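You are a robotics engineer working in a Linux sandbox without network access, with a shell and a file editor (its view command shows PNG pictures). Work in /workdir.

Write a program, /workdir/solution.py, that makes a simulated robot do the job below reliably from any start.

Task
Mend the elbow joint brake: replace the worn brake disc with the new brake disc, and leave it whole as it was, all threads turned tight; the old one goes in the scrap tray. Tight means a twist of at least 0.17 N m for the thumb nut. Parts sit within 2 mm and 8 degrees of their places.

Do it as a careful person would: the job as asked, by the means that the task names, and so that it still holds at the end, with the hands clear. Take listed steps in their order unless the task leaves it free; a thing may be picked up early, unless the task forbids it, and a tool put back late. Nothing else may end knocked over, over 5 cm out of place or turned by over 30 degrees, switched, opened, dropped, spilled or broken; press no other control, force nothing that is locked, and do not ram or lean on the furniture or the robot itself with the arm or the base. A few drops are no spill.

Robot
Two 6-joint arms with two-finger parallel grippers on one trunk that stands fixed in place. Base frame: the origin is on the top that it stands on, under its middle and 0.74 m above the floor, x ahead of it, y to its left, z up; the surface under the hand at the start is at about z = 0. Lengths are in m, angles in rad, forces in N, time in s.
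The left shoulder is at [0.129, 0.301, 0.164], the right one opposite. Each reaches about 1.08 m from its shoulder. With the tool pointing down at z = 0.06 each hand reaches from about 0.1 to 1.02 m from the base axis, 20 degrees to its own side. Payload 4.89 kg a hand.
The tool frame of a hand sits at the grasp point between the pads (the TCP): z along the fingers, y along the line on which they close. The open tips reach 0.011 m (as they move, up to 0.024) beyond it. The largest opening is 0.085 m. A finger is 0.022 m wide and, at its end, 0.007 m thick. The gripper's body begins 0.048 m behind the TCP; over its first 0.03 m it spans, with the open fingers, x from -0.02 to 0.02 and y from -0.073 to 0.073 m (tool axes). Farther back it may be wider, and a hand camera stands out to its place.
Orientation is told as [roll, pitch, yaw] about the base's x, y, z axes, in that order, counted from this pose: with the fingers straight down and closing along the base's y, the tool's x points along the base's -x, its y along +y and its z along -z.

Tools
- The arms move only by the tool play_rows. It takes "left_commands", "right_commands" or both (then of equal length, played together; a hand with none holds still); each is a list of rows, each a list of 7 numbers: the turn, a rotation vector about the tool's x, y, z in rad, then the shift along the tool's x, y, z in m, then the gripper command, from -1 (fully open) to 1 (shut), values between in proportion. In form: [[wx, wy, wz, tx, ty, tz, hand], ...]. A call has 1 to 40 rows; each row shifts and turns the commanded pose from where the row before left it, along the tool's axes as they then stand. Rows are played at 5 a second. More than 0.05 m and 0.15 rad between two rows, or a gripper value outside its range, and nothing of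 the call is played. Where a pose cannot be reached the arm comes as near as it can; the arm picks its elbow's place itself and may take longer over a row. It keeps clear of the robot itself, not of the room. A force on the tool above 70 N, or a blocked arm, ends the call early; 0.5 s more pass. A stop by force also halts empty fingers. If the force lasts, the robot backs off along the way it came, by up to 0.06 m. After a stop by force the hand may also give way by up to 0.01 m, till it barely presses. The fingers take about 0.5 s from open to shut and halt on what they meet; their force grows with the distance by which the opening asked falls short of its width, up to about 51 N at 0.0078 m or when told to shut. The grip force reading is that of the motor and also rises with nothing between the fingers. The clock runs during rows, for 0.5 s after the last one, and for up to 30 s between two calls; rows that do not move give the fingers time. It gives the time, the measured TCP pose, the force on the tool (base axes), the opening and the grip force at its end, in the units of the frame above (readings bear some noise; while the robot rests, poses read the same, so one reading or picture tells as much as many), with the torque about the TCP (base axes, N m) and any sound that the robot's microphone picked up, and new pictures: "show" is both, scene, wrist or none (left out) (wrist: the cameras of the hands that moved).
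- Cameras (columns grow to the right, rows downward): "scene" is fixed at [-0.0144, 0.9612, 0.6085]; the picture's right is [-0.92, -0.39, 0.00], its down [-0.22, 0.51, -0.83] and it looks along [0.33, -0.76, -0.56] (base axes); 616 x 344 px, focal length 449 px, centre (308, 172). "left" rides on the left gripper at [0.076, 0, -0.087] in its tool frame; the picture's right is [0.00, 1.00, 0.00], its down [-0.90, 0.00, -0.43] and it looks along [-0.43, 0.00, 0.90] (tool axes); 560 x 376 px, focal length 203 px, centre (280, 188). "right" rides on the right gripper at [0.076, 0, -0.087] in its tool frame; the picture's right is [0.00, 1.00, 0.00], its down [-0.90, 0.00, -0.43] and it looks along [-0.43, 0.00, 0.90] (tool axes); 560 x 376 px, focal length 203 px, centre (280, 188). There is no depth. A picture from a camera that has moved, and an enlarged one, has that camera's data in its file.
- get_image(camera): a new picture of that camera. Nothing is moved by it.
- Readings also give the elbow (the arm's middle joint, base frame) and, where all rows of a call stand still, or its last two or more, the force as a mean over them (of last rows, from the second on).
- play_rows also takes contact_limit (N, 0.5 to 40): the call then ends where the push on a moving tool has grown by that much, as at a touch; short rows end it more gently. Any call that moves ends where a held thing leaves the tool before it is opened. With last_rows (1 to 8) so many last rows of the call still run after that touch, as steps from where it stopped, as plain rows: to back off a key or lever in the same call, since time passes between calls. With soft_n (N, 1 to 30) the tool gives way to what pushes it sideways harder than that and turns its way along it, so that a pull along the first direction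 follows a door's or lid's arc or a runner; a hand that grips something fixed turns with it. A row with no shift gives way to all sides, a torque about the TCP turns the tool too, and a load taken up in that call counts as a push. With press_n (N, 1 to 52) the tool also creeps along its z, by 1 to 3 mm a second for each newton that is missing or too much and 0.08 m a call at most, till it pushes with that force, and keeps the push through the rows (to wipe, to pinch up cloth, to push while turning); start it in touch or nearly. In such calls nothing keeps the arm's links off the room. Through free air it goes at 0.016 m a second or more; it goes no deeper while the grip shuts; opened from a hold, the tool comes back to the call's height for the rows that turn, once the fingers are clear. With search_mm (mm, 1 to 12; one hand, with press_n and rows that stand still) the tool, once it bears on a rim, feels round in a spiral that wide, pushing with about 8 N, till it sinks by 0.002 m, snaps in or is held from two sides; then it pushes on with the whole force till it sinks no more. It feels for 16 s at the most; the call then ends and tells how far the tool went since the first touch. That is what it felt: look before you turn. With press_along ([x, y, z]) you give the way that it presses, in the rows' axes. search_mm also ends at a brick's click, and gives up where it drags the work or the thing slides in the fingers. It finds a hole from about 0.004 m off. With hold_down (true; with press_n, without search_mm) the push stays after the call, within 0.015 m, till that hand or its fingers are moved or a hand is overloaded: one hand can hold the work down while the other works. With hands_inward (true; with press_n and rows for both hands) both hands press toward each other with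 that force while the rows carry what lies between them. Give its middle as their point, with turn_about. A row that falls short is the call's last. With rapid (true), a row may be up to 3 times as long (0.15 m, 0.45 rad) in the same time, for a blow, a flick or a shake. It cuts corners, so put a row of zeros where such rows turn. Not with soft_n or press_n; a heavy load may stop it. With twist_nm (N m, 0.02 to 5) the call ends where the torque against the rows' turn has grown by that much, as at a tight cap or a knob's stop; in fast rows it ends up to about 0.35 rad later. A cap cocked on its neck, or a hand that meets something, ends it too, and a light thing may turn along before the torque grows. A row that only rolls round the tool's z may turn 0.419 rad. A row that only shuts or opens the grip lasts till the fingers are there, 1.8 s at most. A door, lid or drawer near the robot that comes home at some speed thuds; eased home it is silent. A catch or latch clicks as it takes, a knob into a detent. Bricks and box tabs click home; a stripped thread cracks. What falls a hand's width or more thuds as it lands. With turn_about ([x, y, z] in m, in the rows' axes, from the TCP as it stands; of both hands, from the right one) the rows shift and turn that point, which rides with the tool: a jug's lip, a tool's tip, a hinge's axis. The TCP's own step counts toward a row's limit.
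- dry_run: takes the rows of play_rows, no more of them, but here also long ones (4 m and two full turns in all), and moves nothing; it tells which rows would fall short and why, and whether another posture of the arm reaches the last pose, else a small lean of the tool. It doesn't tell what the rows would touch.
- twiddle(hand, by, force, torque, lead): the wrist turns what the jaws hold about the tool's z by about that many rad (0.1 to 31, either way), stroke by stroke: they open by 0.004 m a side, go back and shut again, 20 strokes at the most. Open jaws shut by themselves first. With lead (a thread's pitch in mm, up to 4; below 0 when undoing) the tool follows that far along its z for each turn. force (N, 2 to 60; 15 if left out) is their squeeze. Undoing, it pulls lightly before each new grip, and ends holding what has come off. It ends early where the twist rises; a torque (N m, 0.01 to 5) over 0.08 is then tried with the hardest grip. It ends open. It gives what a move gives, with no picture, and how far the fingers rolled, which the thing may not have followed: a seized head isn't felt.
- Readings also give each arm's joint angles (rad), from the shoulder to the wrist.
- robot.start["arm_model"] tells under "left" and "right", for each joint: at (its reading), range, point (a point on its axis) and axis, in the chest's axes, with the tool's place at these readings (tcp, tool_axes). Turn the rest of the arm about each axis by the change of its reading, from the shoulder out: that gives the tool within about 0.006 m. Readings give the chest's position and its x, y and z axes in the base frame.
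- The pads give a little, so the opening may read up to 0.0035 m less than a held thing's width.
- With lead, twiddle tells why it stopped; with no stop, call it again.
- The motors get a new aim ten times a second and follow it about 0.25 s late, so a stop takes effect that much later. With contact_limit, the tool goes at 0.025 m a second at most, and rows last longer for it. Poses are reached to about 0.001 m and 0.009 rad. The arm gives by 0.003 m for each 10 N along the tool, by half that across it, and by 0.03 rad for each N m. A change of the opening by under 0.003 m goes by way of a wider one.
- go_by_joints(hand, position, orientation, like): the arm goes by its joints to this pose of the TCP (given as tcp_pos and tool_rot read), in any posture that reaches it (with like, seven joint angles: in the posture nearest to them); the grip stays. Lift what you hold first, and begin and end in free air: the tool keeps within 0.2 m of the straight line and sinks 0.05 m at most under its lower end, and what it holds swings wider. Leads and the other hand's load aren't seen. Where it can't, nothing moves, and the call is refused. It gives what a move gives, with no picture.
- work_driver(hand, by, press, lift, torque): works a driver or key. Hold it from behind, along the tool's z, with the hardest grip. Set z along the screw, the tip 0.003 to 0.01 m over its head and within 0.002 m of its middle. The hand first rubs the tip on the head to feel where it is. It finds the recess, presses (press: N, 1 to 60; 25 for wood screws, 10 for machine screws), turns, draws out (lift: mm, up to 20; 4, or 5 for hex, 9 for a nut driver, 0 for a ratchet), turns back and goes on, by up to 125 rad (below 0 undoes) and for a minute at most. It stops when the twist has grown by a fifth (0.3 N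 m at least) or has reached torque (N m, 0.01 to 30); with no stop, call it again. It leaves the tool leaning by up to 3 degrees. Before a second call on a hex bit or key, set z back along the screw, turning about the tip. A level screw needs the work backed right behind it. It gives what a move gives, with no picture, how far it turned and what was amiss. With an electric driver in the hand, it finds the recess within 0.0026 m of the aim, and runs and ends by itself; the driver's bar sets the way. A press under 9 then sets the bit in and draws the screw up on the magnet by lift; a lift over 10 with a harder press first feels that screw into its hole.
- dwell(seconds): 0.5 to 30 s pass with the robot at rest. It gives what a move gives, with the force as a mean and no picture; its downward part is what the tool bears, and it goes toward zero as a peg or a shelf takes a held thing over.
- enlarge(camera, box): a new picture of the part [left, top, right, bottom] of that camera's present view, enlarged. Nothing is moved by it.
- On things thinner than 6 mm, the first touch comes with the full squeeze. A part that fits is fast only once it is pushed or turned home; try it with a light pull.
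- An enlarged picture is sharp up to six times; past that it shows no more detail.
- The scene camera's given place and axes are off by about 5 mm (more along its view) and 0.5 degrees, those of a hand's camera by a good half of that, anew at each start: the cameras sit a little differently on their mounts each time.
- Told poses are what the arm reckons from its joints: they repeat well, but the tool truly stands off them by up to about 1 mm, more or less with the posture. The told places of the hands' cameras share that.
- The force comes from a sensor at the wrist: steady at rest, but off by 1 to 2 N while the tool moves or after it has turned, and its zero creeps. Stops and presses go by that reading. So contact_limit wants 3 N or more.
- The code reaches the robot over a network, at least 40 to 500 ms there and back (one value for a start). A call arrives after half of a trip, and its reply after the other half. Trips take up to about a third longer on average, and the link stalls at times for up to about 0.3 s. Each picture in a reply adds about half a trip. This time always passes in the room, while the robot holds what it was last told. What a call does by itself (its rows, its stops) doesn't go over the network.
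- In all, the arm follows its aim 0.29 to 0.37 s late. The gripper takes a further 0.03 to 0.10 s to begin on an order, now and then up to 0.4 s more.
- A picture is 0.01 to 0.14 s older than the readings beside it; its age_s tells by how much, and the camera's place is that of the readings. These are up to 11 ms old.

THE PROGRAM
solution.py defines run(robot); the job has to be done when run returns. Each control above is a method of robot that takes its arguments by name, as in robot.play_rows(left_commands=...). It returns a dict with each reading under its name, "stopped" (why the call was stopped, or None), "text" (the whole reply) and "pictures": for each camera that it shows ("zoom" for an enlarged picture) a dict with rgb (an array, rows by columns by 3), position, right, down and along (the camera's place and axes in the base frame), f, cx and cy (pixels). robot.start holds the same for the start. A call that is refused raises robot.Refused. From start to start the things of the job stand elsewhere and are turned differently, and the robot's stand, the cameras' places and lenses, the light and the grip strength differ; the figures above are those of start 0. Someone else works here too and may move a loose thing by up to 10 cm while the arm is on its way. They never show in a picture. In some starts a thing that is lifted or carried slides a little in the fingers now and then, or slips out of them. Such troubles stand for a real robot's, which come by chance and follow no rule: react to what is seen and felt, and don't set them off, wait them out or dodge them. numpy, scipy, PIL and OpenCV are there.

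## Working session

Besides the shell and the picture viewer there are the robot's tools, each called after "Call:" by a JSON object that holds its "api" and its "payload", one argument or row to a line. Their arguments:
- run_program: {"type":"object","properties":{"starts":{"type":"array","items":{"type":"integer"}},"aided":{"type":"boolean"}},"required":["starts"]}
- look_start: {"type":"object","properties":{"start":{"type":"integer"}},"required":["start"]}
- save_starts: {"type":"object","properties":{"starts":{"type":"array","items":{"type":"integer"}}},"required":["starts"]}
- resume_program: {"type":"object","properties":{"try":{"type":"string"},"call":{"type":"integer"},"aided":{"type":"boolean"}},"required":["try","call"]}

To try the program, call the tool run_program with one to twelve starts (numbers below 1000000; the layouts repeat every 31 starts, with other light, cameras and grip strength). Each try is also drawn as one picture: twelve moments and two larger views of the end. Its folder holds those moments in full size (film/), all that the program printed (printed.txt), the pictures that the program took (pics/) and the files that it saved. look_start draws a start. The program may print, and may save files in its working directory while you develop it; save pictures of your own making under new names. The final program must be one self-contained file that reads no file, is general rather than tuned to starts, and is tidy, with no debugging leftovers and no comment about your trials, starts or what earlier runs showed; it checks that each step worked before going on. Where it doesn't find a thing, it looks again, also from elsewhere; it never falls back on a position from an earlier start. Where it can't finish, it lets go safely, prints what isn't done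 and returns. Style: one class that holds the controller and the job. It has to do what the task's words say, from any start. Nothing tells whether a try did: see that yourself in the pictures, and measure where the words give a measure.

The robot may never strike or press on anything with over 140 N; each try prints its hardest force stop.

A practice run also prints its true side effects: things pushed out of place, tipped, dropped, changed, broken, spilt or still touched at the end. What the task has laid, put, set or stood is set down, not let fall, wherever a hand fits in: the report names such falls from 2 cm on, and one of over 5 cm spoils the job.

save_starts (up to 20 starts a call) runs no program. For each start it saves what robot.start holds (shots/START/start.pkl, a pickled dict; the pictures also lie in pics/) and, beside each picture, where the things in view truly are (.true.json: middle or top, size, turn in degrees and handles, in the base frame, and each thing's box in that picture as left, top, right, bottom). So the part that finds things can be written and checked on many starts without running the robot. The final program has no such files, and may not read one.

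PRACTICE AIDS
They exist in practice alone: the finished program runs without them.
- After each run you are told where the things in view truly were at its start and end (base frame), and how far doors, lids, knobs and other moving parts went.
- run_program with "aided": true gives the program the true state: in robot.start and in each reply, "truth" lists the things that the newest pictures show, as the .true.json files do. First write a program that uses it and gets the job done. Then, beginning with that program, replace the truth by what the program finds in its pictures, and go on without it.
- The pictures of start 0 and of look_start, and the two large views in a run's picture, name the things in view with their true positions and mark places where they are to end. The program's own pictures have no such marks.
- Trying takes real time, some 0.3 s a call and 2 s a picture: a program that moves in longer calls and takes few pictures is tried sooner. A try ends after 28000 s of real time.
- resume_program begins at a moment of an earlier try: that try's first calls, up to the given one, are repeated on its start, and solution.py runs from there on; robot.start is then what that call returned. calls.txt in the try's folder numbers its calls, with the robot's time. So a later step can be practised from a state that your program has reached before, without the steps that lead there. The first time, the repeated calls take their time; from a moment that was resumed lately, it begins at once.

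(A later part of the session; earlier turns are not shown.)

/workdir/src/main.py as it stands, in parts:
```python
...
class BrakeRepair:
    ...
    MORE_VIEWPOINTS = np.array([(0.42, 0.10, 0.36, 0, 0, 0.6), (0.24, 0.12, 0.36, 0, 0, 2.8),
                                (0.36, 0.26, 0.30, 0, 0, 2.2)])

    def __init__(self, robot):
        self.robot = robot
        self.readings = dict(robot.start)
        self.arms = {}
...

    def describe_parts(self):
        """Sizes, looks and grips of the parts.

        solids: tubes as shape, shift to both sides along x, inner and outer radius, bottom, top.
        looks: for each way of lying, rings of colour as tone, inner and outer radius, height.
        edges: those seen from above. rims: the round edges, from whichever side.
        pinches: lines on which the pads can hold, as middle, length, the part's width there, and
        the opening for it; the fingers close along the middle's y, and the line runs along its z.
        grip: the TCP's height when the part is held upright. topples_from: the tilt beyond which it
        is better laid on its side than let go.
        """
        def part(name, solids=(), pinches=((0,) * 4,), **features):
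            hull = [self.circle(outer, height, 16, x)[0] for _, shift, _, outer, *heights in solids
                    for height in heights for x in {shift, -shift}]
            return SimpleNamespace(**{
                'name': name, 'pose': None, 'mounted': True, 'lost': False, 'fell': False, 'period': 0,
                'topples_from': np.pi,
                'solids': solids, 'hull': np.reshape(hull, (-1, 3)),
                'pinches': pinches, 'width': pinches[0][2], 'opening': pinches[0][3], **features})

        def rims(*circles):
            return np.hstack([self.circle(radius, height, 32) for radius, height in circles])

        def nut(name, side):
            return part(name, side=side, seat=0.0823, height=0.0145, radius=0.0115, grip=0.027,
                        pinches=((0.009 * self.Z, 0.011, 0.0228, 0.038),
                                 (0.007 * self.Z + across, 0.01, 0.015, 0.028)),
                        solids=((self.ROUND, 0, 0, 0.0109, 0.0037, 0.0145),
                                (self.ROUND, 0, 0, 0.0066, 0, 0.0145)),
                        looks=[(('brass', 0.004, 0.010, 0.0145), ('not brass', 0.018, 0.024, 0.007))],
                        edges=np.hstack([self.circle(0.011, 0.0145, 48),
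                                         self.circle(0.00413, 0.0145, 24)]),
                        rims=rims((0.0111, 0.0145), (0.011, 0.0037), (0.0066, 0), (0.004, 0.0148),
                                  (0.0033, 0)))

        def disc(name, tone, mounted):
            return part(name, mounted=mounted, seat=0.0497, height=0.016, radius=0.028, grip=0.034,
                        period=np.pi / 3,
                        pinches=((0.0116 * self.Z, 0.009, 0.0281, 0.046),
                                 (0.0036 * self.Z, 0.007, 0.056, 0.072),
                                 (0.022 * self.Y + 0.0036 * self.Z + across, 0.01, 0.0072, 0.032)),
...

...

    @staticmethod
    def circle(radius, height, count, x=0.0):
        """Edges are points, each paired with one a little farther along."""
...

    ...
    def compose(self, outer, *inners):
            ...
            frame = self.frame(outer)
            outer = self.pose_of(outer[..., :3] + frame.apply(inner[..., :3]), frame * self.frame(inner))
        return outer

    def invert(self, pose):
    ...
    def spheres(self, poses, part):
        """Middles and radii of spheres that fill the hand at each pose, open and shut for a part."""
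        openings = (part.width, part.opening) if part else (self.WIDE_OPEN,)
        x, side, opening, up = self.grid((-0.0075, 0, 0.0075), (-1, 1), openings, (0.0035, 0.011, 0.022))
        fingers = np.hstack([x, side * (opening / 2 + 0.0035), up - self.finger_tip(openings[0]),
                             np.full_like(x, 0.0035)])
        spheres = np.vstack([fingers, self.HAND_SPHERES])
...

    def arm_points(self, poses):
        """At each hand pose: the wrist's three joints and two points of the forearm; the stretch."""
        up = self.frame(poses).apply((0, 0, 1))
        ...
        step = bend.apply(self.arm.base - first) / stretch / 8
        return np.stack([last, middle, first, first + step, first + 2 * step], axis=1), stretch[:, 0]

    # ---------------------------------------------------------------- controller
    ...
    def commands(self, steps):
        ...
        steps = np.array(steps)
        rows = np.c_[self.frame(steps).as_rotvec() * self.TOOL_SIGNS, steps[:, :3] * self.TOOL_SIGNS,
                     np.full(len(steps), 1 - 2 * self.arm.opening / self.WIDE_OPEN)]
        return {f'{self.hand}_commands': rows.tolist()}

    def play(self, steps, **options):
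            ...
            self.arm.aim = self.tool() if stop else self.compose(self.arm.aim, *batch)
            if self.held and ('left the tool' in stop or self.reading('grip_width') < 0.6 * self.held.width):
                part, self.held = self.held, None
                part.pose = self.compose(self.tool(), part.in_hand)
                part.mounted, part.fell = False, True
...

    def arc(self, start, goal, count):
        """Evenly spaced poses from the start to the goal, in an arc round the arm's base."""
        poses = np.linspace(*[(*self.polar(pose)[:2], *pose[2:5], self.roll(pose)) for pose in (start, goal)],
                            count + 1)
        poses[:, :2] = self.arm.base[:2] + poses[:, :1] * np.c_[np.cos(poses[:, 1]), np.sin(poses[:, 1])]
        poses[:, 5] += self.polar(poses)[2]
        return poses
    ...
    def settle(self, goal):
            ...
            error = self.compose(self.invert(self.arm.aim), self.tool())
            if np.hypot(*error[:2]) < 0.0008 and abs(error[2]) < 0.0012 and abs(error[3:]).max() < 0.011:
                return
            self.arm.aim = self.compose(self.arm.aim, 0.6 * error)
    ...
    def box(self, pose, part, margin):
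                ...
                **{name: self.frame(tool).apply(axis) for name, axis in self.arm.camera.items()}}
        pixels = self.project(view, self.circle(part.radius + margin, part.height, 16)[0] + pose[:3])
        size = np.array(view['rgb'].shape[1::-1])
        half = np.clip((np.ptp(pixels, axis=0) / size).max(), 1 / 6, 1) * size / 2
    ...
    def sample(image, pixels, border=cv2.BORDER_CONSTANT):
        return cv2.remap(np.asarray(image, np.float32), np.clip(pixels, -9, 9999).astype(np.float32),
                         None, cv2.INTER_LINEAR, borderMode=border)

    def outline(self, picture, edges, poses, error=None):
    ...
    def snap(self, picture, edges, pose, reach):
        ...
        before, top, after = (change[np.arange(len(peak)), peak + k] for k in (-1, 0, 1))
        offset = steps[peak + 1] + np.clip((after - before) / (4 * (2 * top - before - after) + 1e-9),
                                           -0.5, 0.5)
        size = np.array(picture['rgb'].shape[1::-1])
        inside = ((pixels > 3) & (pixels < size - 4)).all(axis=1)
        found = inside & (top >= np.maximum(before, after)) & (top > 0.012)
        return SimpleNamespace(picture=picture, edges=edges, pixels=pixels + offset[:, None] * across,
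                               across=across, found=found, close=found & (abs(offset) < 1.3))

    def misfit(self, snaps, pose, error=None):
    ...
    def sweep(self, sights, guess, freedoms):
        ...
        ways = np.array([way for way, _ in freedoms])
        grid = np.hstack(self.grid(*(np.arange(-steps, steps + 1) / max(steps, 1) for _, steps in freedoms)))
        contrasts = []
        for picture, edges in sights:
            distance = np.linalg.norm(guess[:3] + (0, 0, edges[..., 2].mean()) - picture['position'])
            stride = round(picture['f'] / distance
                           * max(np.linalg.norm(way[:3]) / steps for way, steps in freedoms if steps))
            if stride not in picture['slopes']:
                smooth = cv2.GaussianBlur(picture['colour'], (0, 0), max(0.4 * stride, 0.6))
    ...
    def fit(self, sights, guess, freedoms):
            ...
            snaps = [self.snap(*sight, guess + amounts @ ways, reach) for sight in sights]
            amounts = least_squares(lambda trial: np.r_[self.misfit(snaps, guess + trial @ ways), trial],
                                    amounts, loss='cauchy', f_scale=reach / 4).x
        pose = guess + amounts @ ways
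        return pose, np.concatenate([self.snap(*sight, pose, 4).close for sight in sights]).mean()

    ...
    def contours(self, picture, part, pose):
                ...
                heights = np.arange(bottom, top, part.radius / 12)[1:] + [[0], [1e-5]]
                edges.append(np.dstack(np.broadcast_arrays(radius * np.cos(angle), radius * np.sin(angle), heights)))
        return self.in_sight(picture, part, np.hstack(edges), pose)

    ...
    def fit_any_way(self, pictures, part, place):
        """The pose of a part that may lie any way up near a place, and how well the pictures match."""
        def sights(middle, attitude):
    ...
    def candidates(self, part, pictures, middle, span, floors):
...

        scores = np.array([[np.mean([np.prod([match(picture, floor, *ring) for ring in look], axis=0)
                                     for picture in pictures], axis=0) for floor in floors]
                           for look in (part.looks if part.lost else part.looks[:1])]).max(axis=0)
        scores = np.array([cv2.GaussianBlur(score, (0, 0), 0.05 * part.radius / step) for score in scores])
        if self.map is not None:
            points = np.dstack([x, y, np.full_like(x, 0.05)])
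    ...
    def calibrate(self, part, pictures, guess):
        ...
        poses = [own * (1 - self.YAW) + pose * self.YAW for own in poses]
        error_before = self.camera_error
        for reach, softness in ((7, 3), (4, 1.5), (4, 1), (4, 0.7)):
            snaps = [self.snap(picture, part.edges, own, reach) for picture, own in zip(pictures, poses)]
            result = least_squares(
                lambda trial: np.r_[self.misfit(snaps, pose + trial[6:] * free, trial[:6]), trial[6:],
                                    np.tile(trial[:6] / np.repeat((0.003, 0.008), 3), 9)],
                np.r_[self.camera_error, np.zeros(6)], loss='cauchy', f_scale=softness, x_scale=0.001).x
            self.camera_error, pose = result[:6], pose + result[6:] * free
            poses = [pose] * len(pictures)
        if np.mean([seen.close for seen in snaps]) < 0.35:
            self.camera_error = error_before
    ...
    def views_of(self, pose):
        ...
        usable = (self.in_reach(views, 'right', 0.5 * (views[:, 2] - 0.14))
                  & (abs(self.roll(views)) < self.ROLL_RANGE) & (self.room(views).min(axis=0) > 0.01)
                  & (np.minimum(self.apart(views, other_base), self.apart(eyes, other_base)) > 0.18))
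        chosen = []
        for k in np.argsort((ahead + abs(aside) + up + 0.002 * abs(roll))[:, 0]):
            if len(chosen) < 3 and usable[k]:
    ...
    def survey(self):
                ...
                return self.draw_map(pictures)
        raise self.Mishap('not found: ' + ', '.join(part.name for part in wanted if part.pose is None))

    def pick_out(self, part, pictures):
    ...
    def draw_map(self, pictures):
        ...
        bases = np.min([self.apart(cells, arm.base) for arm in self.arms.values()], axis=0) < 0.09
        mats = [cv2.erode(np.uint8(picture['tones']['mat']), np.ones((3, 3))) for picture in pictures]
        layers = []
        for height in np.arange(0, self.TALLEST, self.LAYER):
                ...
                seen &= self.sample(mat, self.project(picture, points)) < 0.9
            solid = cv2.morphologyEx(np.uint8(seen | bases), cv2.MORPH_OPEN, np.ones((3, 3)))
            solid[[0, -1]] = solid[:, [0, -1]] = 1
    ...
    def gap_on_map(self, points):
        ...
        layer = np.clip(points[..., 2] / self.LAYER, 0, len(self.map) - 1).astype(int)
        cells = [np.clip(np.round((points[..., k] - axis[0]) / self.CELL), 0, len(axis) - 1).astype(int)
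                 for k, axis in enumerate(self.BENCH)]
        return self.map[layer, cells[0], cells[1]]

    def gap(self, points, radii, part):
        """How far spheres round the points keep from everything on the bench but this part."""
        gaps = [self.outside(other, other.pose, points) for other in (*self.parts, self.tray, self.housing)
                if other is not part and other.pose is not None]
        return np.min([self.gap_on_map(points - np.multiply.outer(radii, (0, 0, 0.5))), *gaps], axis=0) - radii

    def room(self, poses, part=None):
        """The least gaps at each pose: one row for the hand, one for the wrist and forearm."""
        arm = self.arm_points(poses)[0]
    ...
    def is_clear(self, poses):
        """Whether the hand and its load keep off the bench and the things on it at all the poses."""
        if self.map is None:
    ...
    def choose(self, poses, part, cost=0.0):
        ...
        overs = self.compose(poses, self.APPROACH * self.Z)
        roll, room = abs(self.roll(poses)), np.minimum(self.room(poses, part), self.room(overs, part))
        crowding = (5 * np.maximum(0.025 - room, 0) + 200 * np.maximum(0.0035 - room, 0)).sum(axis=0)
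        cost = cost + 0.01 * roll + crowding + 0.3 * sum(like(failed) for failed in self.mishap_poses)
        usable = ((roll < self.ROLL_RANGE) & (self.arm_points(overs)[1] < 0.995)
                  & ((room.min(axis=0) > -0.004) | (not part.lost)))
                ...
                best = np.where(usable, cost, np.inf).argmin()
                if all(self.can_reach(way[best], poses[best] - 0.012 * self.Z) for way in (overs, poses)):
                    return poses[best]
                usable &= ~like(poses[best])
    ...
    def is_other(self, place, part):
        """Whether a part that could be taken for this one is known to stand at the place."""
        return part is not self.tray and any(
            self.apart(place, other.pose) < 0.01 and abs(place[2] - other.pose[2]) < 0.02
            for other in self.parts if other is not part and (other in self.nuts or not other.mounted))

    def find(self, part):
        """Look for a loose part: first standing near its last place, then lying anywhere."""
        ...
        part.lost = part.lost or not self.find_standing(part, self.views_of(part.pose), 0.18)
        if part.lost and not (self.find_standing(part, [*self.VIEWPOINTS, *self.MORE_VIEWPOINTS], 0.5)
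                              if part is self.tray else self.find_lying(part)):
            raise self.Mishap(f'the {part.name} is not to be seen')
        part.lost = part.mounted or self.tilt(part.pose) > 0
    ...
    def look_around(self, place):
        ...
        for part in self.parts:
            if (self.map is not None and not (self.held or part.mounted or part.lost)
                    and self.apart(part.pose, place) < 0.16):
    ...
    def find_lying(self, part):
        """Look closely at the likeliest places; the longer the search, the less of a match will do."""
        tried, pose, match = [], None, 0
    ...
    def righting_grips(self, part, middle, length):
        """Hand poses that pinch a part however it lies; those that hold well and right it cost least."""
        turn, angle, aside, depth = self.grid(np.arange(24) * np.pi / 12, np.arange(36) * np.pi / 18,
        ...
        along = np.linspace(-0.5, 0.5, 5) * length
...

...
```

```bash
cd /workdir && python - <<'E'
import sys; sys.path.insert(0,'tools'); from ed import *
rep("""            if (self.map is not None and not (self.held""","""            if (self.joint is not None and not (self.held""")
save()
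import shutil; shutil.copy('src/main.py','src/main_v6.py')
# ---- description of the parts
between("    def describe_parts(self):","    @staticmethod\n    def circle(",'''    def describe_parts(self):
        """Sizes, looks, grips and present state of the parts.

        seat: the height of a part's foot on the joint. period: the turn that leaves it the same.
        solids: tubes as shape, shift to both sides along x, inner and outer radius, bottom, top.
        looks: for each way of lying, rings of colour as tone, inner and outer radius, height.
        edges: those seen from above. rims: the round edges, from whichever side.
        pinches: lines on which the pads can hold, as middle, length, the part's width there, and
        the opening for it; the fingers close along the middle's y, and the line runs along its z.
        grip: the TCP's height when the part is held upright.
        topples_from: the tilt beyond which it is better laid on its side than let go.
        mounted: it is on its seat. lost: it may lie any way up. fell: it was not set down.
        """
        def part(name, solids=(), pinches=((0,) * 4,), **features):
            hull = [self.circle(outer, height, 16, x)[0] for _, shift, _, outer, *heights in solids
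                    for height in heights for x in {shift, -shift}]
            return SimpleNamespace(**{
                'name': name, 'pose': None, 'mounted': True, 'lost': False, 'fell': False,
                'period': 0, 'topples_from': np.pi, 'solids': solids,
                'hull': np.reshape(hull, (-1, 3)), 'pinches': pinches,
                'width': pinches[0][2], 'opening': pinches[0][3], **features})

        def rims(*circles):
            return np.hstack([self.circle(radius, height, 32) for radius, height in circles])

        def nut(name, side):
            return part(
                name, side=side, seat=0.0823, height=0.0145, radius=0.0115, grip=0.027,
                pinches=((0.009 * self.Z, 0.011, 0.0228, 0.038),
                         (0.007 * self.Z + across, 0.01, 0.015, 0.028)),
                solids=((self.ROUND, 0, 0, 0.0109, 0.0037, 0.0145),
                        (self.ROUND, 0, 0, 0.0066, 0, 0.0145)),
                looks=[(('brass', 0.004, 0.010, 0.0145), ('not brass', 0.018, 0.024, 0.007))],
                edges=np.hstack([self.circle(0.011, 0.0145, 48), self.circle(0.00413, 0.0145, 24)]),
                rims=rims((0.0111, 0.0145), (0.011, 0.0037), (0.0066, 0), (0.004, 0.0148),
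                          (0.0033, 0)))

        def disc(name, tone, mounted):
            return part(
                name, mounted=mounted, seat=0.0497, height=0.016, radius=0.028, grip=0.034,
                period=np.pi / 3,
                pinches=((0.0116 * self.Z, 0.009, 0.0281, 0.046),
                         (0.0036 * self.Z, 0.007, 0.056, 0.072),
                         (0.022 * self.Y + 0.0036 * self.Z + across, 0.01, 0.0072, 0.032)),
                solids=((self.ROUND, 0, 0, 0.0279, 0, 0.0072),
                        (self.ROUND, 0, 0, 0.0138, 0, 0.016)),
                looks=[((tone, 0.017, 0.026, 0.007), ('not warm', 0, 0.012, 0.016),
                        (f'not {tone}', 0.032, 0.040, 0.004))],
                edges=np.hstack([self.circle(0.0279, 0.0072, 48), self.circle(0.0138, 0.016, 24),
                                 self.hexagon(0.01845, 0.016), self.hexagon(0.0164, 0.015)]),
                rims=rims((0.0279, 0.0072), (0.0279, 0), (0.0138, 0.016), (0.0137, 0)))

        across = np.pi / 2 * self.LEAN_X
        self.cover = part(
            'cover', seat=0.044, height=0.078, radius=0.0525, grip=0.087, topples_from=0.6,
            pinches=((0.075 * self.Z, 0.004, 0.0355, 0.06),
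                     (0.051 * self.Y + 0.01 * self.Z, 0.016, 0.0045, 0.024)),
            solids=((self.ROUND, 0, 0.0493, 0.052, 0, 0.0596),
                    (self.ROUND, 0, 0, 0.0514, 0.0566, 0.0596),
                    (self.ROUND, 0, 0, 0.015, 0.0566, 0.0766),
                    (self.ROUND, 0, 0, 0.0177, 0.072, 0.0766)),
            looks=[(('grey', 0, 0.046, 0.06), ('mat', 0.058, 0.068, 0.06)),
                   (('not mat', 0, 0.046, 0.055), ('not warm', 0, 0.046, 0.055),
                    ('mat', 0.075, 0.09, 0.055))],
            edges=np.hstack([self.circle(0.0514, 0.0596, 96), self.circle(0.018, 0.0766, 24)]),
            rims=rims((0.0517, 0.0596), (0.0524, 0), (0.018, 0.0766), (0.0493, 0),
                      (0.0492, 0.0566), (0.018, 0.072)))
        coil = np.hstack([self.circle(0.02505, 0.0238, 48), self.circle(0.01786, 0.0238, 36)])
        ears = np.hstack([self.circle(0.0038, 0.0232, 16, self.STUD_RADIUS),
                          self.line((0.032, 0.009), (0.042, 0.009), 0.0232),
                          self.line((0.032, -0.009), (0.042, -0.009), 0.0232),
                          self.line((0.046, -0.005), (0.046, 0.005), 0.0232)])
        self.magnet = part(
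            'magnet', seat=0.0582, height=0.024, radius=0.047, grip=0.027, period=np.pi,
            pinches=((0.012 * self.Z, 0.018, 0.0576, 0.078),
                     (0.022 * self.Y + 0.012 * self.Z + across, 0.012, 0.0238, 0.04)),
            solids=((self.ROUND, 0, 0.015, 0.029, 0, 0.0238),
                    (self.SQUARE, 0.037, 0, 0.009, 0.016, 0.0232)),
            looks=[(('warm', 0.019, 0.0235, 0.024), ('not warm', 0, 0.013, 0.024),
                    ('not warm', 0.030, 0.036, 0.024)),
                   (('black', 0, 0.018, 0.024), ('not black', 0.05, 0.06, 0.024))],
            edges=np.hstack([coil, ears, ears * (-1, -1, 1)]),
            rims=rims((0.02505, 0.0238), (0.01786, 0.0238), (0.029, 0.0234), (0.029, 0.0005),
                      (0.015, 0.0005)))
        self.nuts = (nut('first thumb nut', 1), nut('second thumb nut', -1))
        self.worn_disc = disc('worn disc', 'dull', True)
        self.new_disc = disc('new disc', 'warm', False)
        rim = np.hstack([self.line((-0.045, 0.05), (0.045, 0.05), 0.022, 16),
                         self.line((0.055, -0.04), (0.055, 0.04), 0.022, 16)])
        self.tray = part(
            'scrap tray', mounted=False, height=0.022, floor=0.004, radius=0.07, period=np.pi,
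            solids=((self.SQUARE, 0.005, 0.044, 0.05, 0, 0.022),
                    (self.SQUARE, 0.005, 0, 0.05, 0, 0.004)),
            looks=[(('red', 0, 0.05, 0.012), ('not warm', 0.08, 0.09, 0.012))],
            edges=np.hstack([rim, rim * (-1, -1, 1)]))
        self.housing = part(
            'housing', seat=0,
            solids=((self.SQUARE, 0, 0, 0.065, 0, 0.006),
                    (self.ROUND, 0, 0, 0.0525, 0, 0.0497),
                    (self.ROUND, 0, 0, 0.009, 0, 0.0645),
                    (self.ROUND, self.STUD_RADIUS, 0, 0.004, 0, 0.091)))
        self.shaft = part(
            'shaft', radius=0.02, height=0.065, period=np.pi / 3,
            edges=np.hstack([self.hexagon(0.013, 0.0645), self.hexagon(0.016, 0.0626)]))
        on_stud = self.nuts[0].edges + (self.STUD_RADIUS, 0, self.nuts[0].seat)
        self.brake = part(
            'brake', radius=0.055, height=0.09, period=np.pi,
            edges=np.hstack([coil + (0, 0, self.magnet.seat), on_stud, on_stud * (-1, -1, 1)]))
        self.parts = (self.cover, *self.nuts, self.magnet, self.worn_disc, self.new_disc)

''')
R=[
("""            outer = self.pose_of(outer[..., :3] + frame.apply(inner[..., :3]), frame * self.frame(inner))
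""","""            outer = self.pose_of(outer[..., :3] + frame.apply(inner[..., :3]),
                                 frame * self.frame(inner))
"""),
("Middles and radii of spheres that fill the hand at each pose, open and shut for a part.","Middles and radii of spheres that fill the hand at each pose, open and on a part."),
("""        x, side, opening, up = self.grid((-0.0075, 0, 0.0075), (-1, 1), openings, (0.0035, 0.011, 0.022))
""","""        x, side, opening, up = self.grid((-0.0075, 0, 0.0075), (-1, 1), openings,
                                         (0.0035, 0.011, 0.022))
"""),
("At each hand pose: the wrist's three joints and two points of the forearm; the stretch.","For each hand pose, the wrist's joints and two forearm points; and the arm's stretch."),
("""        return np.stack([last, middle, first, first + step, first + 2 * step], axis=1), stretch[:, 0]
""","""        points = np.stack([last, middle, first, first + step, first + 2 * step], axis=1)
        return points, stretch[:, 0]
"""),
("""        rows = np.c_[self.frame(steps).as_rotvec() * self.TOOL_SIGNS, steps[:, :3] * self.TOOL_SIGNS,
""","""        rows = np.c_[self.frame(steps).as_rotvec() * self.TOOL_SIGNS,
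                     steps[:, :3] * self.TOOL_SIGNS,
"""),
("""            if self.held and ('left the tool' in stop or self.reading('grip_width') < 0.6 * self.held.width):
""","""            if self.held and ('left the tool' in stop
                              or self.reading('grip_width') < 0.6 * self.held.width):
"""),
("""        poses = np.linspace(*[(*self.polar(pose)[:2], *pose[2:5], self.roll(pose)) for pose in (start, goal)],
                            count + 1)
        poses[:, :2] = self.arm.base[:2] + poses[:, :1] * np.c_[np.cos(poses[:, 1]), np.sin(poses[:, 1])]
""","""        ends = [(*self.polar(pose)[:2], *pose[2:5], self.roll(pose)) for pose in (start, goal)]
        poses = np.linspace(*ends, count + 1)
        distances, bearings = poses[:, :1], poses[:, 1]
        poses[:, :2] = self.arm.base[:2] + distances * np.c_[np.cos(bearings), np.sin(bearings)]
"""),
("""            if np.hypot(*error[:2]) < 0.0008 and abs(error[2]) < 0.0012 and abs(error[3:]).max() < 0.011:
""","""            if (np.hypot(*error[:2]) < 0.0008 and abs(error[2]) < 0.0012
                    and abs(error[3:]).max() < 0.011):
"""),
("""        pixels = self.project(view, self.circle(part.radius + margin, part.height, 16)[0] + pose[:3])
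""","""        ring = self.circle(part.radius + margin, part.height, 16)[0] + pose[:3]
        pixels = self.project(view, ring)
"""),
("""        return cv2.remap(np.asarray(image, np.float32), np.clip(pixels, -9, 9999).astype(np.float32),
                         None, cv2.INTER_LINEAR, borderMode=border)
""","""        pixels = np.clip(pixels, -9, 9999).astype(np.float32)
        return cv2.remap(np.asarray(image, np.float32), pixels, None, cv2.INTER_LINEAR,
                         borderMode=border)
"""),
("""        offset = steps[peak + 1] + np.clip((after - before) / (4 * (2 * top - before - after) + 1e-9),
                                           -0.5, 0.5)
""","""        vertex = (after - before) / (4 * (2 * top - before - after) + 1e-9)
        offset = steps[peak + 1] + np.clip(vertex, -0.5, 0.5)
"""),
("""        return SimpleNamespace(picture=picture, edges=edges, pixels=pixels + offset[:, None] * across,
                               across=across, found=found, close=found & (abs(offset) < 1.3))
""","""        return SimpleNamespace(picture=picture, edges=edges, across=across,
                               pixels=pixels + offset[:, None] * across,
                               found=found, close=found & (abs(offset) < 1.3))
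"""),
("""        grid = np.hstack(self.grid(*(np.arange(-steps, steps + 1) / max(steps, 1) for _, steps in freedoms)))
        contrasts = []
""","""        grid = np.hstack(self.grid(*(np.arange(-steps, steps + 1) / max(steps, 1)
                                     for _, steps in freedoms)))
        spacing = max(np.linalg.norm(way[:3]) / steps for way, steps in freedoms if steps)
        contrasts = []
"""),
("""            distance = np.linalg.norm(guess[:3] + (0, 0, edges[..., 2].mean()) - picture['position'])
            stride = round(picture['f'] / distance
                           * max(np.linalg.norm(way[:3]) / steps for way, steps in freedoms if steps))
""","""            middle = guess[:3] + (0, 0, edges[..., 2].mean())
            stride = round(picture['f'] / np.linalg.norm(middle - picture['position']) * spacing)
"""),
("""            amounts = least_squares(lambda trial: np.r_[self.misfit(snaps, guess + trial @ ways), trial],
                                    amounts, loss='cauchy', f_scale=reach / 4).x
""","""            amounts = least_squares(
                lambda trial: np.r_[self.misfit(snaps, guess + trial @ ways), trial],
                amounts, loss='cauchy', f_scale=reach / 4).x
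"""),
("""                edges.append(np.dstack(np.broadcast_arrays(radius * np.cos(angle), radius * np.sin(angle), heights)))
""","""                foot = radius * np.cos(angle), radius * np.sin(angle)
                edges.append(np.dstack(np.broadcast_arrays(*foot, heights)))
"""),
("The pose of a part that may lie any way up near a place, and how well the pictures match.","The pose of a part that lies any way up near a place, and how well the pictures match."),
("""        scores = np.array([[np.mean([np.prod([match(picture, floor, *ring) for ring in look], axis=0)
                                     for picture in pictures], axis=0) for floor in floors]
                           for look in (part.looks if part.lost else part.looks[:1])]).max(axis=0)
        scores = np.array([cv2.GaussianBlur(score, (0, 0), 0.05 * part.radius / step) for score in scores])
""","""        def score(floor):
            matches = [[np.prod([match(picture, floor, *ring) for ring in look], axis=0)
                        for picture in pictures]
                       for look in (part.looks if part.lost else part.looks[:1])]
            best = np.mean(matches, axis=1).max(axis=0)
            return cv2.GaussianBlur(best, (0, 0), 0.05 * part.radius / step)

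        scores = np.array([score(floor) for floor in floors])
"""),
("""            snaps = [self.snap(picture, part.edges, own, reach) for picture, own in zip(pictures, poses)]
            result = least_squares(
                lambda trial: np.r_[self.misfit(snaps, pose + trial[6:] * free, trial[:6]), trial[6:],
                                    np.tile(trial[:6] / np.repeat((0.003, 0.008), 3), 9)],
                np.r_[self.camera_error, np.zeros(6)], loss='cauchy', f_scale=softness, x_scale=0.001).x
""","""            snaps = [self.snap(picture, part.edges, own, reach)
                     for picture, own in zip(pictures, poses)]
            result = least_squares(
                lambda trial: np.r_[self.misfit(snaps, pose + trial[6:] * free, trial[:6]),
                                    trial[6:], np.tile(trial[:6] / likely_error, 9)],
                np.r_[self.camera_error, np.zeros(6)],
                loss='cauchy', f_scale=softness, x_scale=0.001).x
"""),
("""        error_before = self.camera_error
""","""        error_before, likely_error = self.camera_error, np.repeat((0.003, 0.008), 3)
"""),
("""                  & (abs(self.roll(views)) < self.ROLL_RANGE) & (self.room(views).min(axis=0) > 0.01)
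                  & (np.minimum(self.apart(views, other_base), self.apart(eyes, other_base)) > 0.18))
""","""                  & (abs(self.roll(views)) < self.ROLL_RANGE)
                  & (self.room(views).min(axis=0) > 0.01)
                  & (self.apart(views, other_base) > 0.18) & (self.apart(eyes, other_base) > 0.18))
"""),
("""        raise self.Mishap('not found: ' + ', '.join(part.name for part in wanted if part.pose is None))
""","""        missing = [part.name for part in wanted if part.pose is None]
        raise self.Mishap('not found: ' + ', '.join(missing))
"""),
("""        mats = [cv2.erode(np.uint8(picture['tones']['mat']), np.ones((3, 3))) for picture in pictures]
""","""        patch = np.ones((3, 3))
        mats = [cv2.erode(np.uint8(picture['tones']['mat']), patch) for picture in pictures]
"""),
("cv2.MORPH_OPEN, np.ones((3, 3)))","cv2.MORPH_OPEN, patch)"),
("""        cells = [np.clip(np.round((points[..., k] - axis[0]) / self.CELL), 0, len(axis) - 1).astype(int)
                 for k, axis in enumerate(self.BENCH)]
        return self.map[layer, cells[0], cells[1]]
""","""        x, y = (np.clip(np.round((points[..., k] - axis[0]) / self.CELL), 0, len(axis) - 1)
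                for k, axis in enumerate(self.BENCH))
        return self.map[layer, x.astype(int), y.astype(int)]
"""),
("""        gaps = [self.outside(other, other.pose, points) for other in (*self.parts, self.tray, self.housing)
                if other is not part and other.pose is not None]
        return np.min([self.gap_on_map(points - np.multiply.outer(radii, (0, 0, 0.5))), *gaps], axis=0) - radii
""","""        gaps = [self.outside(other, other.pose, points)
                for other in (*self.parts, self.tray, self.housing)
                if other is not part and other.pose is not None]
        gaps.append(self.gap_on_map(points - np.multiply.outer(radii, (0, 0, 0.5))))
        return np.min(gaps, axis=0) - radii
"""),
("Whether the hand and its load keep off the bench and the things on it at all the poses.","Whether the hand and its load keep off the bench and what is on it at all the poses."),
("""        roll, room = abs(self.roll(poses)), np.minimum(self.room(poses, part), self.room(overs, part))
        crowding = (5 * np.maximum(0.025 - room, 0) + 200 * np.maximum(0.0035 - room, 0)).sum(axis=0)
        cost = cost + 0.01 * roll + crowding + 0.3 * sum(like(failed) for failed in self.mishap_poses)
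""","""        roll = abs(self.roll(poses))
        room = np.minimum(self.room(poses, part), self.room(overs, part))
        crowding = 5 * np.maximum(0.025 - room, 0) + 200 * np.maximum(0.0035 - room, 0)
        failures = sum(like(failed) for failed in self.mishap_poses)
        cost = cost + 0.01 * roll + crowding.sum(axis=0) + 0.3 * failures
"""),
("""                if all(self.can_reach(way[best], poses[best] - 0.012 * self.Z) for way in (overs, poses)):
""","""                below = poses[best] - 0.012 * self.Z
                if self.can_reach(overs[best], below) and self.can_reach(poses[best], below):
"""),
("""        return part is not self.tray and any(
            self.apart(place, other.pose) < 0.01 and abs(place[2] - other.pose[2]) < 0.02
            for other in self.parts if other is not part and (other in self.nuts or not other.mounted))
""","""        return part is not self.tray and any(
            self.apart(place, other.pose) < 0.01 and abs(place[2] - other.pose[2]) < 0.02
            for other in self.parts
            if other is not part and (other in self.nuts or not other.mounted))
"""),
("""        if part.lost and not (self.find_standing(part, [*self.VIEWPOINTS, *self.MORE_VIEWPOINTS], 0.5)
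                              if part is self.tray else self.find_lying(part)):
""","""        everywhere = [*self.VIEWPOINTS, *self.MORE_VIEWPOINTS]
        if part.lost and not (self.find_standing(part, everywhere, 0.5) if part is self.tray
                              else self.find_lying(part)):
"""),
("Look closely at the likeliest places; the longer the search, the less of a match will do.","Look closely at the likeliest places; the longer the search, the less match will do."),
("Hand poses that pinch a part however it lies; those that hold well and right it cost least.","Hand poses that pinch a part however it lies, cheap if they hold well and right it."),
("""        turn, angle, aside, depth = self.grid(np.arange(24) * np.pi / 12, np.arange(36) * np.pi / 18,
                                              np.arange(-3, 4) * 0.003, np.arange(1, 5) * 0.003)
""","""        turn, angle, aside, depth = self.grid(
            np.arange(24) * np.pi / 12, np.arange(36) * np.pi / 18,
            np.arange(-3, 4) * 0.003, np.arange(1, 5) * 0.003)
"""),
("""        on_pads = np.minimum(self.FINGER_EDGE - abs(aside + along * np.sin(angle)), depth + along * np.cos(angle))
""","""        on_pads = np.minimum(self.FINGER_EDGE - abs(aside + along * np.sin(angle)),
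                             depth + along * np.cos(angle))
"""),
("""        free = (np.minimum(points[..., 2] - 0.0035, self.outside(part, part.pose, points)) - radii).min(axis=1)
        return poses[free > -0.001], cost[free > -0.001]
""","""        gaps = np.minimum(points[..., 2] - 0.0035, self.outside(part, part.pose, points)) - radii
        free = gaps.min(axis=1) > -0.001
        return poses[free], cost[free]
"""),
("The lean that sets a part held at each angle down nearest to upright, and the tilt left.","The lean that sets a part held at each angle down most upright, and the tilt left."),
("""            poses, cost = self.righting_grips(part, *line) if part.lost else self.upright_grips(part)
""","""            poses, cost = (self.righting_grips(part, *line) if part.lost
                           else self.upright_grips(part))
"""),
("""        gap = self.gap(self.placed(np.outer(range(4), (0, 0, 0.02)), places), 0, part).min(axis=1) - part.radius
""","""        columns = self.placed(np.outer(range(4), (0, 0, self.LAYER)), places)
        gap = self.gap(columns, 0, part).min(axis=1) - part.radius
"""),
("""        places, cost = (places[usable, None] + rolls).reshape(-1, 6), cost[usable].repeat(len(rolls))
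""","""        places = (places[usable, None] + rolls).reshape(-1, 6)
        cost = cost[usable].repeat(len(rolls))
"""),
("""            goal = self.choose(self.compose(places, lean - np.r_[middle[:2], lowest, 0, 0, 0]), part, cost)
""","""            poses = self.compose(places, lean - np.r_[middle[:2], lowest, 0, 0, 0])
            goal = self.choose(poses, part, cost)
"""),
("See to it that a part just found stands upright on the bench, where this hand can take it.","See to it that a part just found stands upright on the bench, in this hand's reach."),
("The camera's misjudgement of distance and lean, while the held part is still on the bench.","How the camera misjudges distance and lean, told while the held part still stands."),
("Press the held nut on the stud's tip, and turn it about its own axis till the thread has it.","Press the held nut on the stud's tip, and turn it on its axis till the thread has it."),
("""            floor = self.at_height(self.tray.pose * (1 - self.YAW), self.tray.floor + disc.radius * abs(lean))
            places = floor + lean * outward + np.outer(heading + np.arange(-1, 2) * np.pi / 2, self.YAW)
""","""            height = self.tray.floor + disc.radius * abs(lean)
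            places = self.at_height(self.tray.pose * (1 - self.YAW), height) + lean * outward + yaws
"""),
("""        outward = np.sin(heading) * self.LEAN_X - np.cos(heading) * self.LEAN_Y
""","""        outward = np.sin(heading) * self.LEAN_X - np.cos(heading) * self.LEAN_Y
        yaws = np.outer(heading + np.arange(-1, 2) * np.pi / 2, self.YAW)
"""),
("""            if self.apart(disc.pose, self.tray.pose) < 0.035 and (not disc.fell or len(self.mishap_poses) > 4):
                return
""","""            lay_anew = disc.fell and len(self.mishap_poses) < 5
            if self.apart(disc.pose, self.tray.pose) < 0.035 and not lay_anew:
                return
"""),
("Carry a loose part to the joint and lower it till it bears; tell the hand's pose when home.","Lower a loose part on the joint till it bears; tell the hand's pose when it is home."),
("""        self.travel(self.at_height(self.compose(seat, self.invert(part.in_hand)), self.safe_height()))
""","""        home = self.compose(seat, self.invert(part.in_hand))
        self.travel(self.at_height(home, self.safe_height()))
"""),
("""        yield 'find the cover', self.measure_joint, self.cover, ((-2.1, 0.19), (0, 0.19), (2.1, 0.19))
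""","""        yield 'find the cover', self.measure_joint, self.cover, self.COVER_VIEWS
"""),
("""        yield 'find the brake', self.measure_joint, self.brake, (
            (0, 0.22), (-2.6, 0.17), (-2.6, 0.135), (-0.9, 0.135), (0.9, 0.135), (2.6, 0.135))
""","""        yield 'find the brake', self.measure_joint, self.brake, self.BRAKE_VIEWS
"""),
("""                                (0.36, 0.26, 0.30, 0, 0, 2.2)])
""","""                                (0.36, 0.26, 0.30, 0, 0, 2.2)])
    COVER_VIEWS = ((-2.1, 0.19), (0, 0.19), (2.1, 0.19))        # over the joint: roll, height
    BRAKE_VIEWS = ((0, 0.22), (-2.6, 0.17), (-2.6, 0.135), (-0.9, 0.135), (0.9, 0.135),
                   (2.6, 0.135))
"""),
]
for a,b in R: rep(a,b)
save()
E
awk 'length>100{print NR": "$0}' src/main.py; python -m pyflakes src/main.py 2>&1 | head; python -c "import ast;ast.parse(open('src/main.py').read())"; wc -l src/main.py; sed -n 24,55p src/main.py
```

```text
python3.13: No module named pyflakes
1407 src/main.py
    X, Y, Z, LEAN_X, LEAN_Y, YAW = np.eye(6)
    TOOL_SIGNS = np.array([-1.0, 1.0, -1.0])    # hand axes to tool axes
    CAMERA_PLACE = np.array([-0.076, 0, 0.087])  # in hand axes
    ROUND, SQUARE = 2, np.inf                   # shapes, as the norm that gives the radius
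    HAND_SPHERES = ((0, 0.053, 0.035, 0.022), (0, -0.053, 0.035, 0.022), (-0.072, 0, 0.1, 0.026),
                    (0, 0, 0.1, 0.055), (0, 0, 0.19, 0.055))    # behind the fingers: middle, radius
    ARM_RADII = np.array([0.06, 0.06, 0.085, 0.06, 0.06])       # round its points
    ARM_FLOOR = 0.045                           # the arm stays above small things, seen or not
    ARM_LENGTH = 0.817                          # upper arm and forearm
    WRIST_OFFSET = 0.133                        # of the tool from the plane of its arm
    ROLL_RANGE = 2.9                            # of the wrist, to either side
    LEAN_RANGE = (-0.85, 1.18)                  # near the bench: camera down, camera up
    REACH = (0.21, 0.87)                        # from an arm's base, with the tool upright
    WIDE_OPEN = 0.085
    APPROACH = 0.035                            # the last of the way to a part, along the fingers
    FINGER_EDGE = 0.011                         # beside the TCP
    BRAKE_HEIGHT = 0.098                        # of the joint without its cover
    STUD_RADIUS = 0.036                         # from the joint's axis
    THREAD_PITCH, THREAD_LENGTH = 0.001, 0.006
    TIGHT = 0.17                                # N m
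    FROM_EDGE = 0.2                             # parts are best set down so far in on the bench
    CELL, LAYER, TALLEST = 0.005, 0.02, 0.3     # of the map of the bench
    BENCH = (np.arange(-0.05, 0.75, CELL), np.arange(-0.3, 0.8, CELL))
    VIEWPOINTS = np.array([(0.30, 0.02, 0.32, 0, 0, 1.57), (0.38, 0.18, 0.30, 0, 0, 3.14),
                           (0.27, 0.31, 0.27, 0, 0, 1.57), (0.17, 0.25, 0.32, 0, 0, 0.0),
                           (0.20, 0.30, 0.28, 0, 0, -1.2)])
    MORE_VIEWPOINTS = np.array([(0.42, 0.10, 0.36, 0, 0, 0.6), (0.24, 0.12, 0.36, 0, 0, 2.8),
                                (0.36, 0.26, 0.30, 0, 0, 2.2)])
    COVER_VIEWS = ((-2.1, 0.19), (0, 0.19), (2.1, 0.19))        # over the joint: roll, height
    BRAKE_VIEWS = ((0, 0.22), (-2.6, 0.17), (-2.6, 0.135), (-0.9, 0.135), (0.9, 0.135),
                   (2.6, 0.135))
```

```bash
cd /workdir && (time OMP_NUM_THREADS=1 python tools/tg.py 026_start3 150 | head -8 | cut -c1-200); (time OMP_NUM_THREADS=1 timeout 500 python tools/tv2.py v/true.pkl 0 5 9 2>&1 | tail -5); tail -3 solution.py
```

```text
[ 0.322  0.225  0.     0.     0.    -1.564] [('cover', False, [0.163, 0.206, 0.0]), ('first thumb nut', False, [0.306, 0.121, 0.106]), ('second thumb nut', True, [0.322, 0.261, 0.082]), ('magnet', Tru
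w disc flip: pinch 1 n=3120 cost 0.67 lean -20 tilt 20 roll 0.5 room [32.0, 35.0] | park [0.18 0.1 ] lean 68 roll -1.5 room [11.0, 14.0] part tilt 92 low 0.0 route z 53 1.0s 0.1s
w disc flip by joint: pinch 1 n=3120 cost 0.56 lean -40 tilt 40 roll 1.2 room [7.0, 30.0] | park [ 0.53 -0.02] lean 68 roll 1.5 room [21.0, 14.0] part tilt 72 low 0.0 route z 69 1.0s 0.2s
w disc side: pinch 0 n=265 cost 0.13 lean -20 tilt 20 roll 1.1 room [40.0, 35.0] | park [0.18 0.1 ] lean 68 roll -1.5 room [20.0, 13.0] part tilt 2 low -0.0 route z 57 0.4s 0.1s
w disc side2: pinch 0 n=256 cost 0.14 lean -20 tilt 21 roll -2.3 room [11.0, 28.0] | park [0.18 0.1 ] lean 68 roll -1.5 room [20.0, 13.0] part tilt 2 low -0.0 route z 57 0.4s 0.1s
w disc t20: pinch 0 n=1105 cost 0.12 lean 0 tilt 4 roll 1.3 room [36.0, 83.0] | park [0.2 0.1] lean 20 roll -2.4 room [36.0, 55.0] part tilt 0 low -0.0 route z 52 0.5s 0.1s
magnet flip: pinch 0 n=2396 cost 0.66 lean -30 tilt 30 roll 1.3 room [6.0, 25.0] | park [ 0.11 -0.03] lean 68 roll -0.8 room [16.0, 13.0] part tilt 82 low 0.0 route z 75 0.6s 0.1s
magnet flip by joint: pinch 0 n=2396 cost 0.61 lean -40 tilt 40 roll 0.2 room [7.0, 18.0] | park [ 0.52 -0.02] lean 68 roll 1.5 room [32.0, 18.0] part tilt 72 low 0.0 route z 215 0.6s 0.1s
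    for k,r,l in p.imap(one,ks): print(l,flush=True); R[k]=r
                 ~~~~~~^^^^^^^^
    raise value
TypeError: object of type 'NoneType' has no len()
    d=start(robot,RESUME)
    try: d.run()
    finally: finish(d)
real	0m23.833s
user	0m22.957s
sys	0m0.300s

real	0m1.472s
user	0m1.128s
sys	0m0.558s
```

```bash
cd /workdir && cat tools/tv2.py; OMP_NUM_THREADS=1 timeout 500 python tools/tv2.py v/true.pkl 0 2>&1 | head -30
```

```text
import sys,time; sys.path[:0]=['tools','.']
from nutdim import *
from multiprocessing import Pool
C=pickle.load(open(sys.argv[1],'rb'))
def setup(c):
    b=BrakeRepair.__new__(BrakeRepair); b.describe_parts(); b.map=None; b.hand='right'; b.arms={'right':SimpleNamespace(offsets=[])}
    b.box=lambda *a:None; b.tool_in=lambda q:np.zeros(6); b.told_tool=lambda:np.zeros(6); pics=[]
    for p in c['pics']:
        b.mat_colour=p['mat']; b.camera_error=p['err']; b.call=lambda *a,**k:{'pictures':{'zoom':p}}; pics.append(b.picture(None,b.cover))
    part=[p for p in b.parts if p.name==c['name']][0]; part.lost=True; b.gap=lambda p,*a:np.ones(1); b.is_other=lambda *a:False
    return b,pics,part
def tone(b,pics,part,pose):
    mid=np.array([0,0,part.height/2]); pts=b.placed(mid+.8*(part.hull-mid),pose[None])
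    return np.mean([b.sample(p['tones'][part.looks[-1][0][0]],b.project(p,pts)) for p in pics])
def one(k):
    c=C[k]; b,pics,part=setup(c); place=c['place']; t=time.process_time()
    floors=np.arange(max(place[2]-.03,-.004),place[2]+.03,.003)
    cs=b.candidates(part,pics,place,part.radius+.04,floors)
    if not cs: return k,None,f"{k} {c['name']} t{c['tilt']} no candidate"
    pose,share=b.fit_any_way(pics,part,cs[0][0]); mid=b.compose(pose,part.height/2*b.Z)
    ims=[]
    for p in pics[:3]:
        im=p['rgb'].copy()
        for u in b.outline(p,b.contours(p,part,pose),pose[None])[0][0]:
            if abs(u).max()<3000: cv2.circle(im,tuple(int(x) for x in np.round(u*16)),24,(255,0,255),-1,cv2.LINE_AA,4)
        cv2.putText(im,f'{k} {share:.2f}',(4,52),0,.8,(255,0,0),2); ims.append(im)
    cv2.imwrite(f'v/case{k}.png',np.hstack(ims)[...,::-1])
    e=(mid[:3]-c['centre'])*1000; bad=c['tilt']>=0 and (np.linalg.norm(e)>3 or abs(np.degrees(b.tilt(pose))-c['tilt'])>6)
    return k,(pose,share,bad),f"{k:2d} {c['name'][-6:]:6s} t{c['tilt']:3d} got {np.degrees(b.tilt(pose)):3.0f} e={np.round(e).astype(int).tolist()} col {cs[0][1]:.2f} share {share:.2f} tone {tone(b,pics,part,pose):.2f} {time.process_time()-t:.0f}s {'BAD' if bad else ''}"
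if __name__=='__main__':
    cv2.setNumThreads(1)
    ks=[int(a) for a in sys.argv[2:]] or range(len(C)); R={}
    with Pool(2) as p:
        for k,r,l in p.imap(one,ks): print(l,flush=True); R[k]=r
    pickle.dump(R,open('v/fits.pkl','wb'))
multiprocessing.pool.RemoteTraceback: 
"""
Traceback (most recent call last):
  File "/workdir/tools/tv2.py", line 20, in one
    pose,share=b.fit_any_way(pics,part,cs[0][0]); mid=b.compose(pose,part.height/2*b.Z)
               ~~~~~~~~~~~~~^^^^^^^^^^^^^^^^^^^^
  File "/workdir/solution.py", line 683, in fit_any_way
    fits += [refined(trials[0][k], trials[1][k]) for k in {best, other}]
             ~~~~~~~^^^^^^^^^^^^^^^^^^^^^^^^^^^^
  File "/workdir/solution.py", line 672, in refined
    return pose, contrast * self.has_room(part, pose), share
                            ~~~~~~~~~~~~~^^^^^^^^^^^^
  File "/workdir/solution.py", line 959, in has_room
    and self.gap_on_map(core.mean(axis=1))[0] > part.height / 2 - 0.018
        ~~~~~~~~~~~~~~~^^^^^^^^^^^^^^^^^^^
  File "/workdir/solution.py", line 832, in gap_on_map
    layer = np.clip(points[..., 2] / self.LAYER, 0, len(self.map) - 1).astype(int)
                                                    ~~~^^^^^^^^^^
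TypeError: object of type 'NoneType' has no len()
"""

The above exception was the direct cause of the following exception:

Traceback (most recent call last):
  File "/workdir/tools/tv2.py", line 34, in <module>
    for k,r,l in p.imap(one,ks): print(l,flush=True); R[k]=r
                 ~~~~~~^^^^^^^^
```

```bash
cd /workdir && sed -i 's/b.is_other=lambda \*a:False/b.is_other=lambda *a:False; b.gap_on_map=lambda p:np.ones(1)/' tools/tv2.py && OMP_NUM_THREADS=1 timeout 500 python tools/tv2.py v/true.pkl 0 5 9 14 2>&1 | tail -5; tail -5 solution.py
```

```text
 0 mb nut t  0 got   2 e=[1, 0, -1] col 0.97 share 0.19 tone 0.97 30s 
 5 mb nut t180 got 178 e=[-1, -1, -1] col 1.00 share 0.24 tone 1.00 30s 
 9 n disc t  0 got   1 e=[-1, 0, -1] col 0.46 share 0.26 tone 0.58 21s 
14 w disc t  0 got   1 e=[0, -1, -2] col 0.96 share 0.26 tone 0.55 21s 
RESUME=None; INJECT=None; MAXDROPS=4; SEED=0
def run(robot):
    d=start(robot,RESUME)
    try: d.run()
    finally: finish(d)
```

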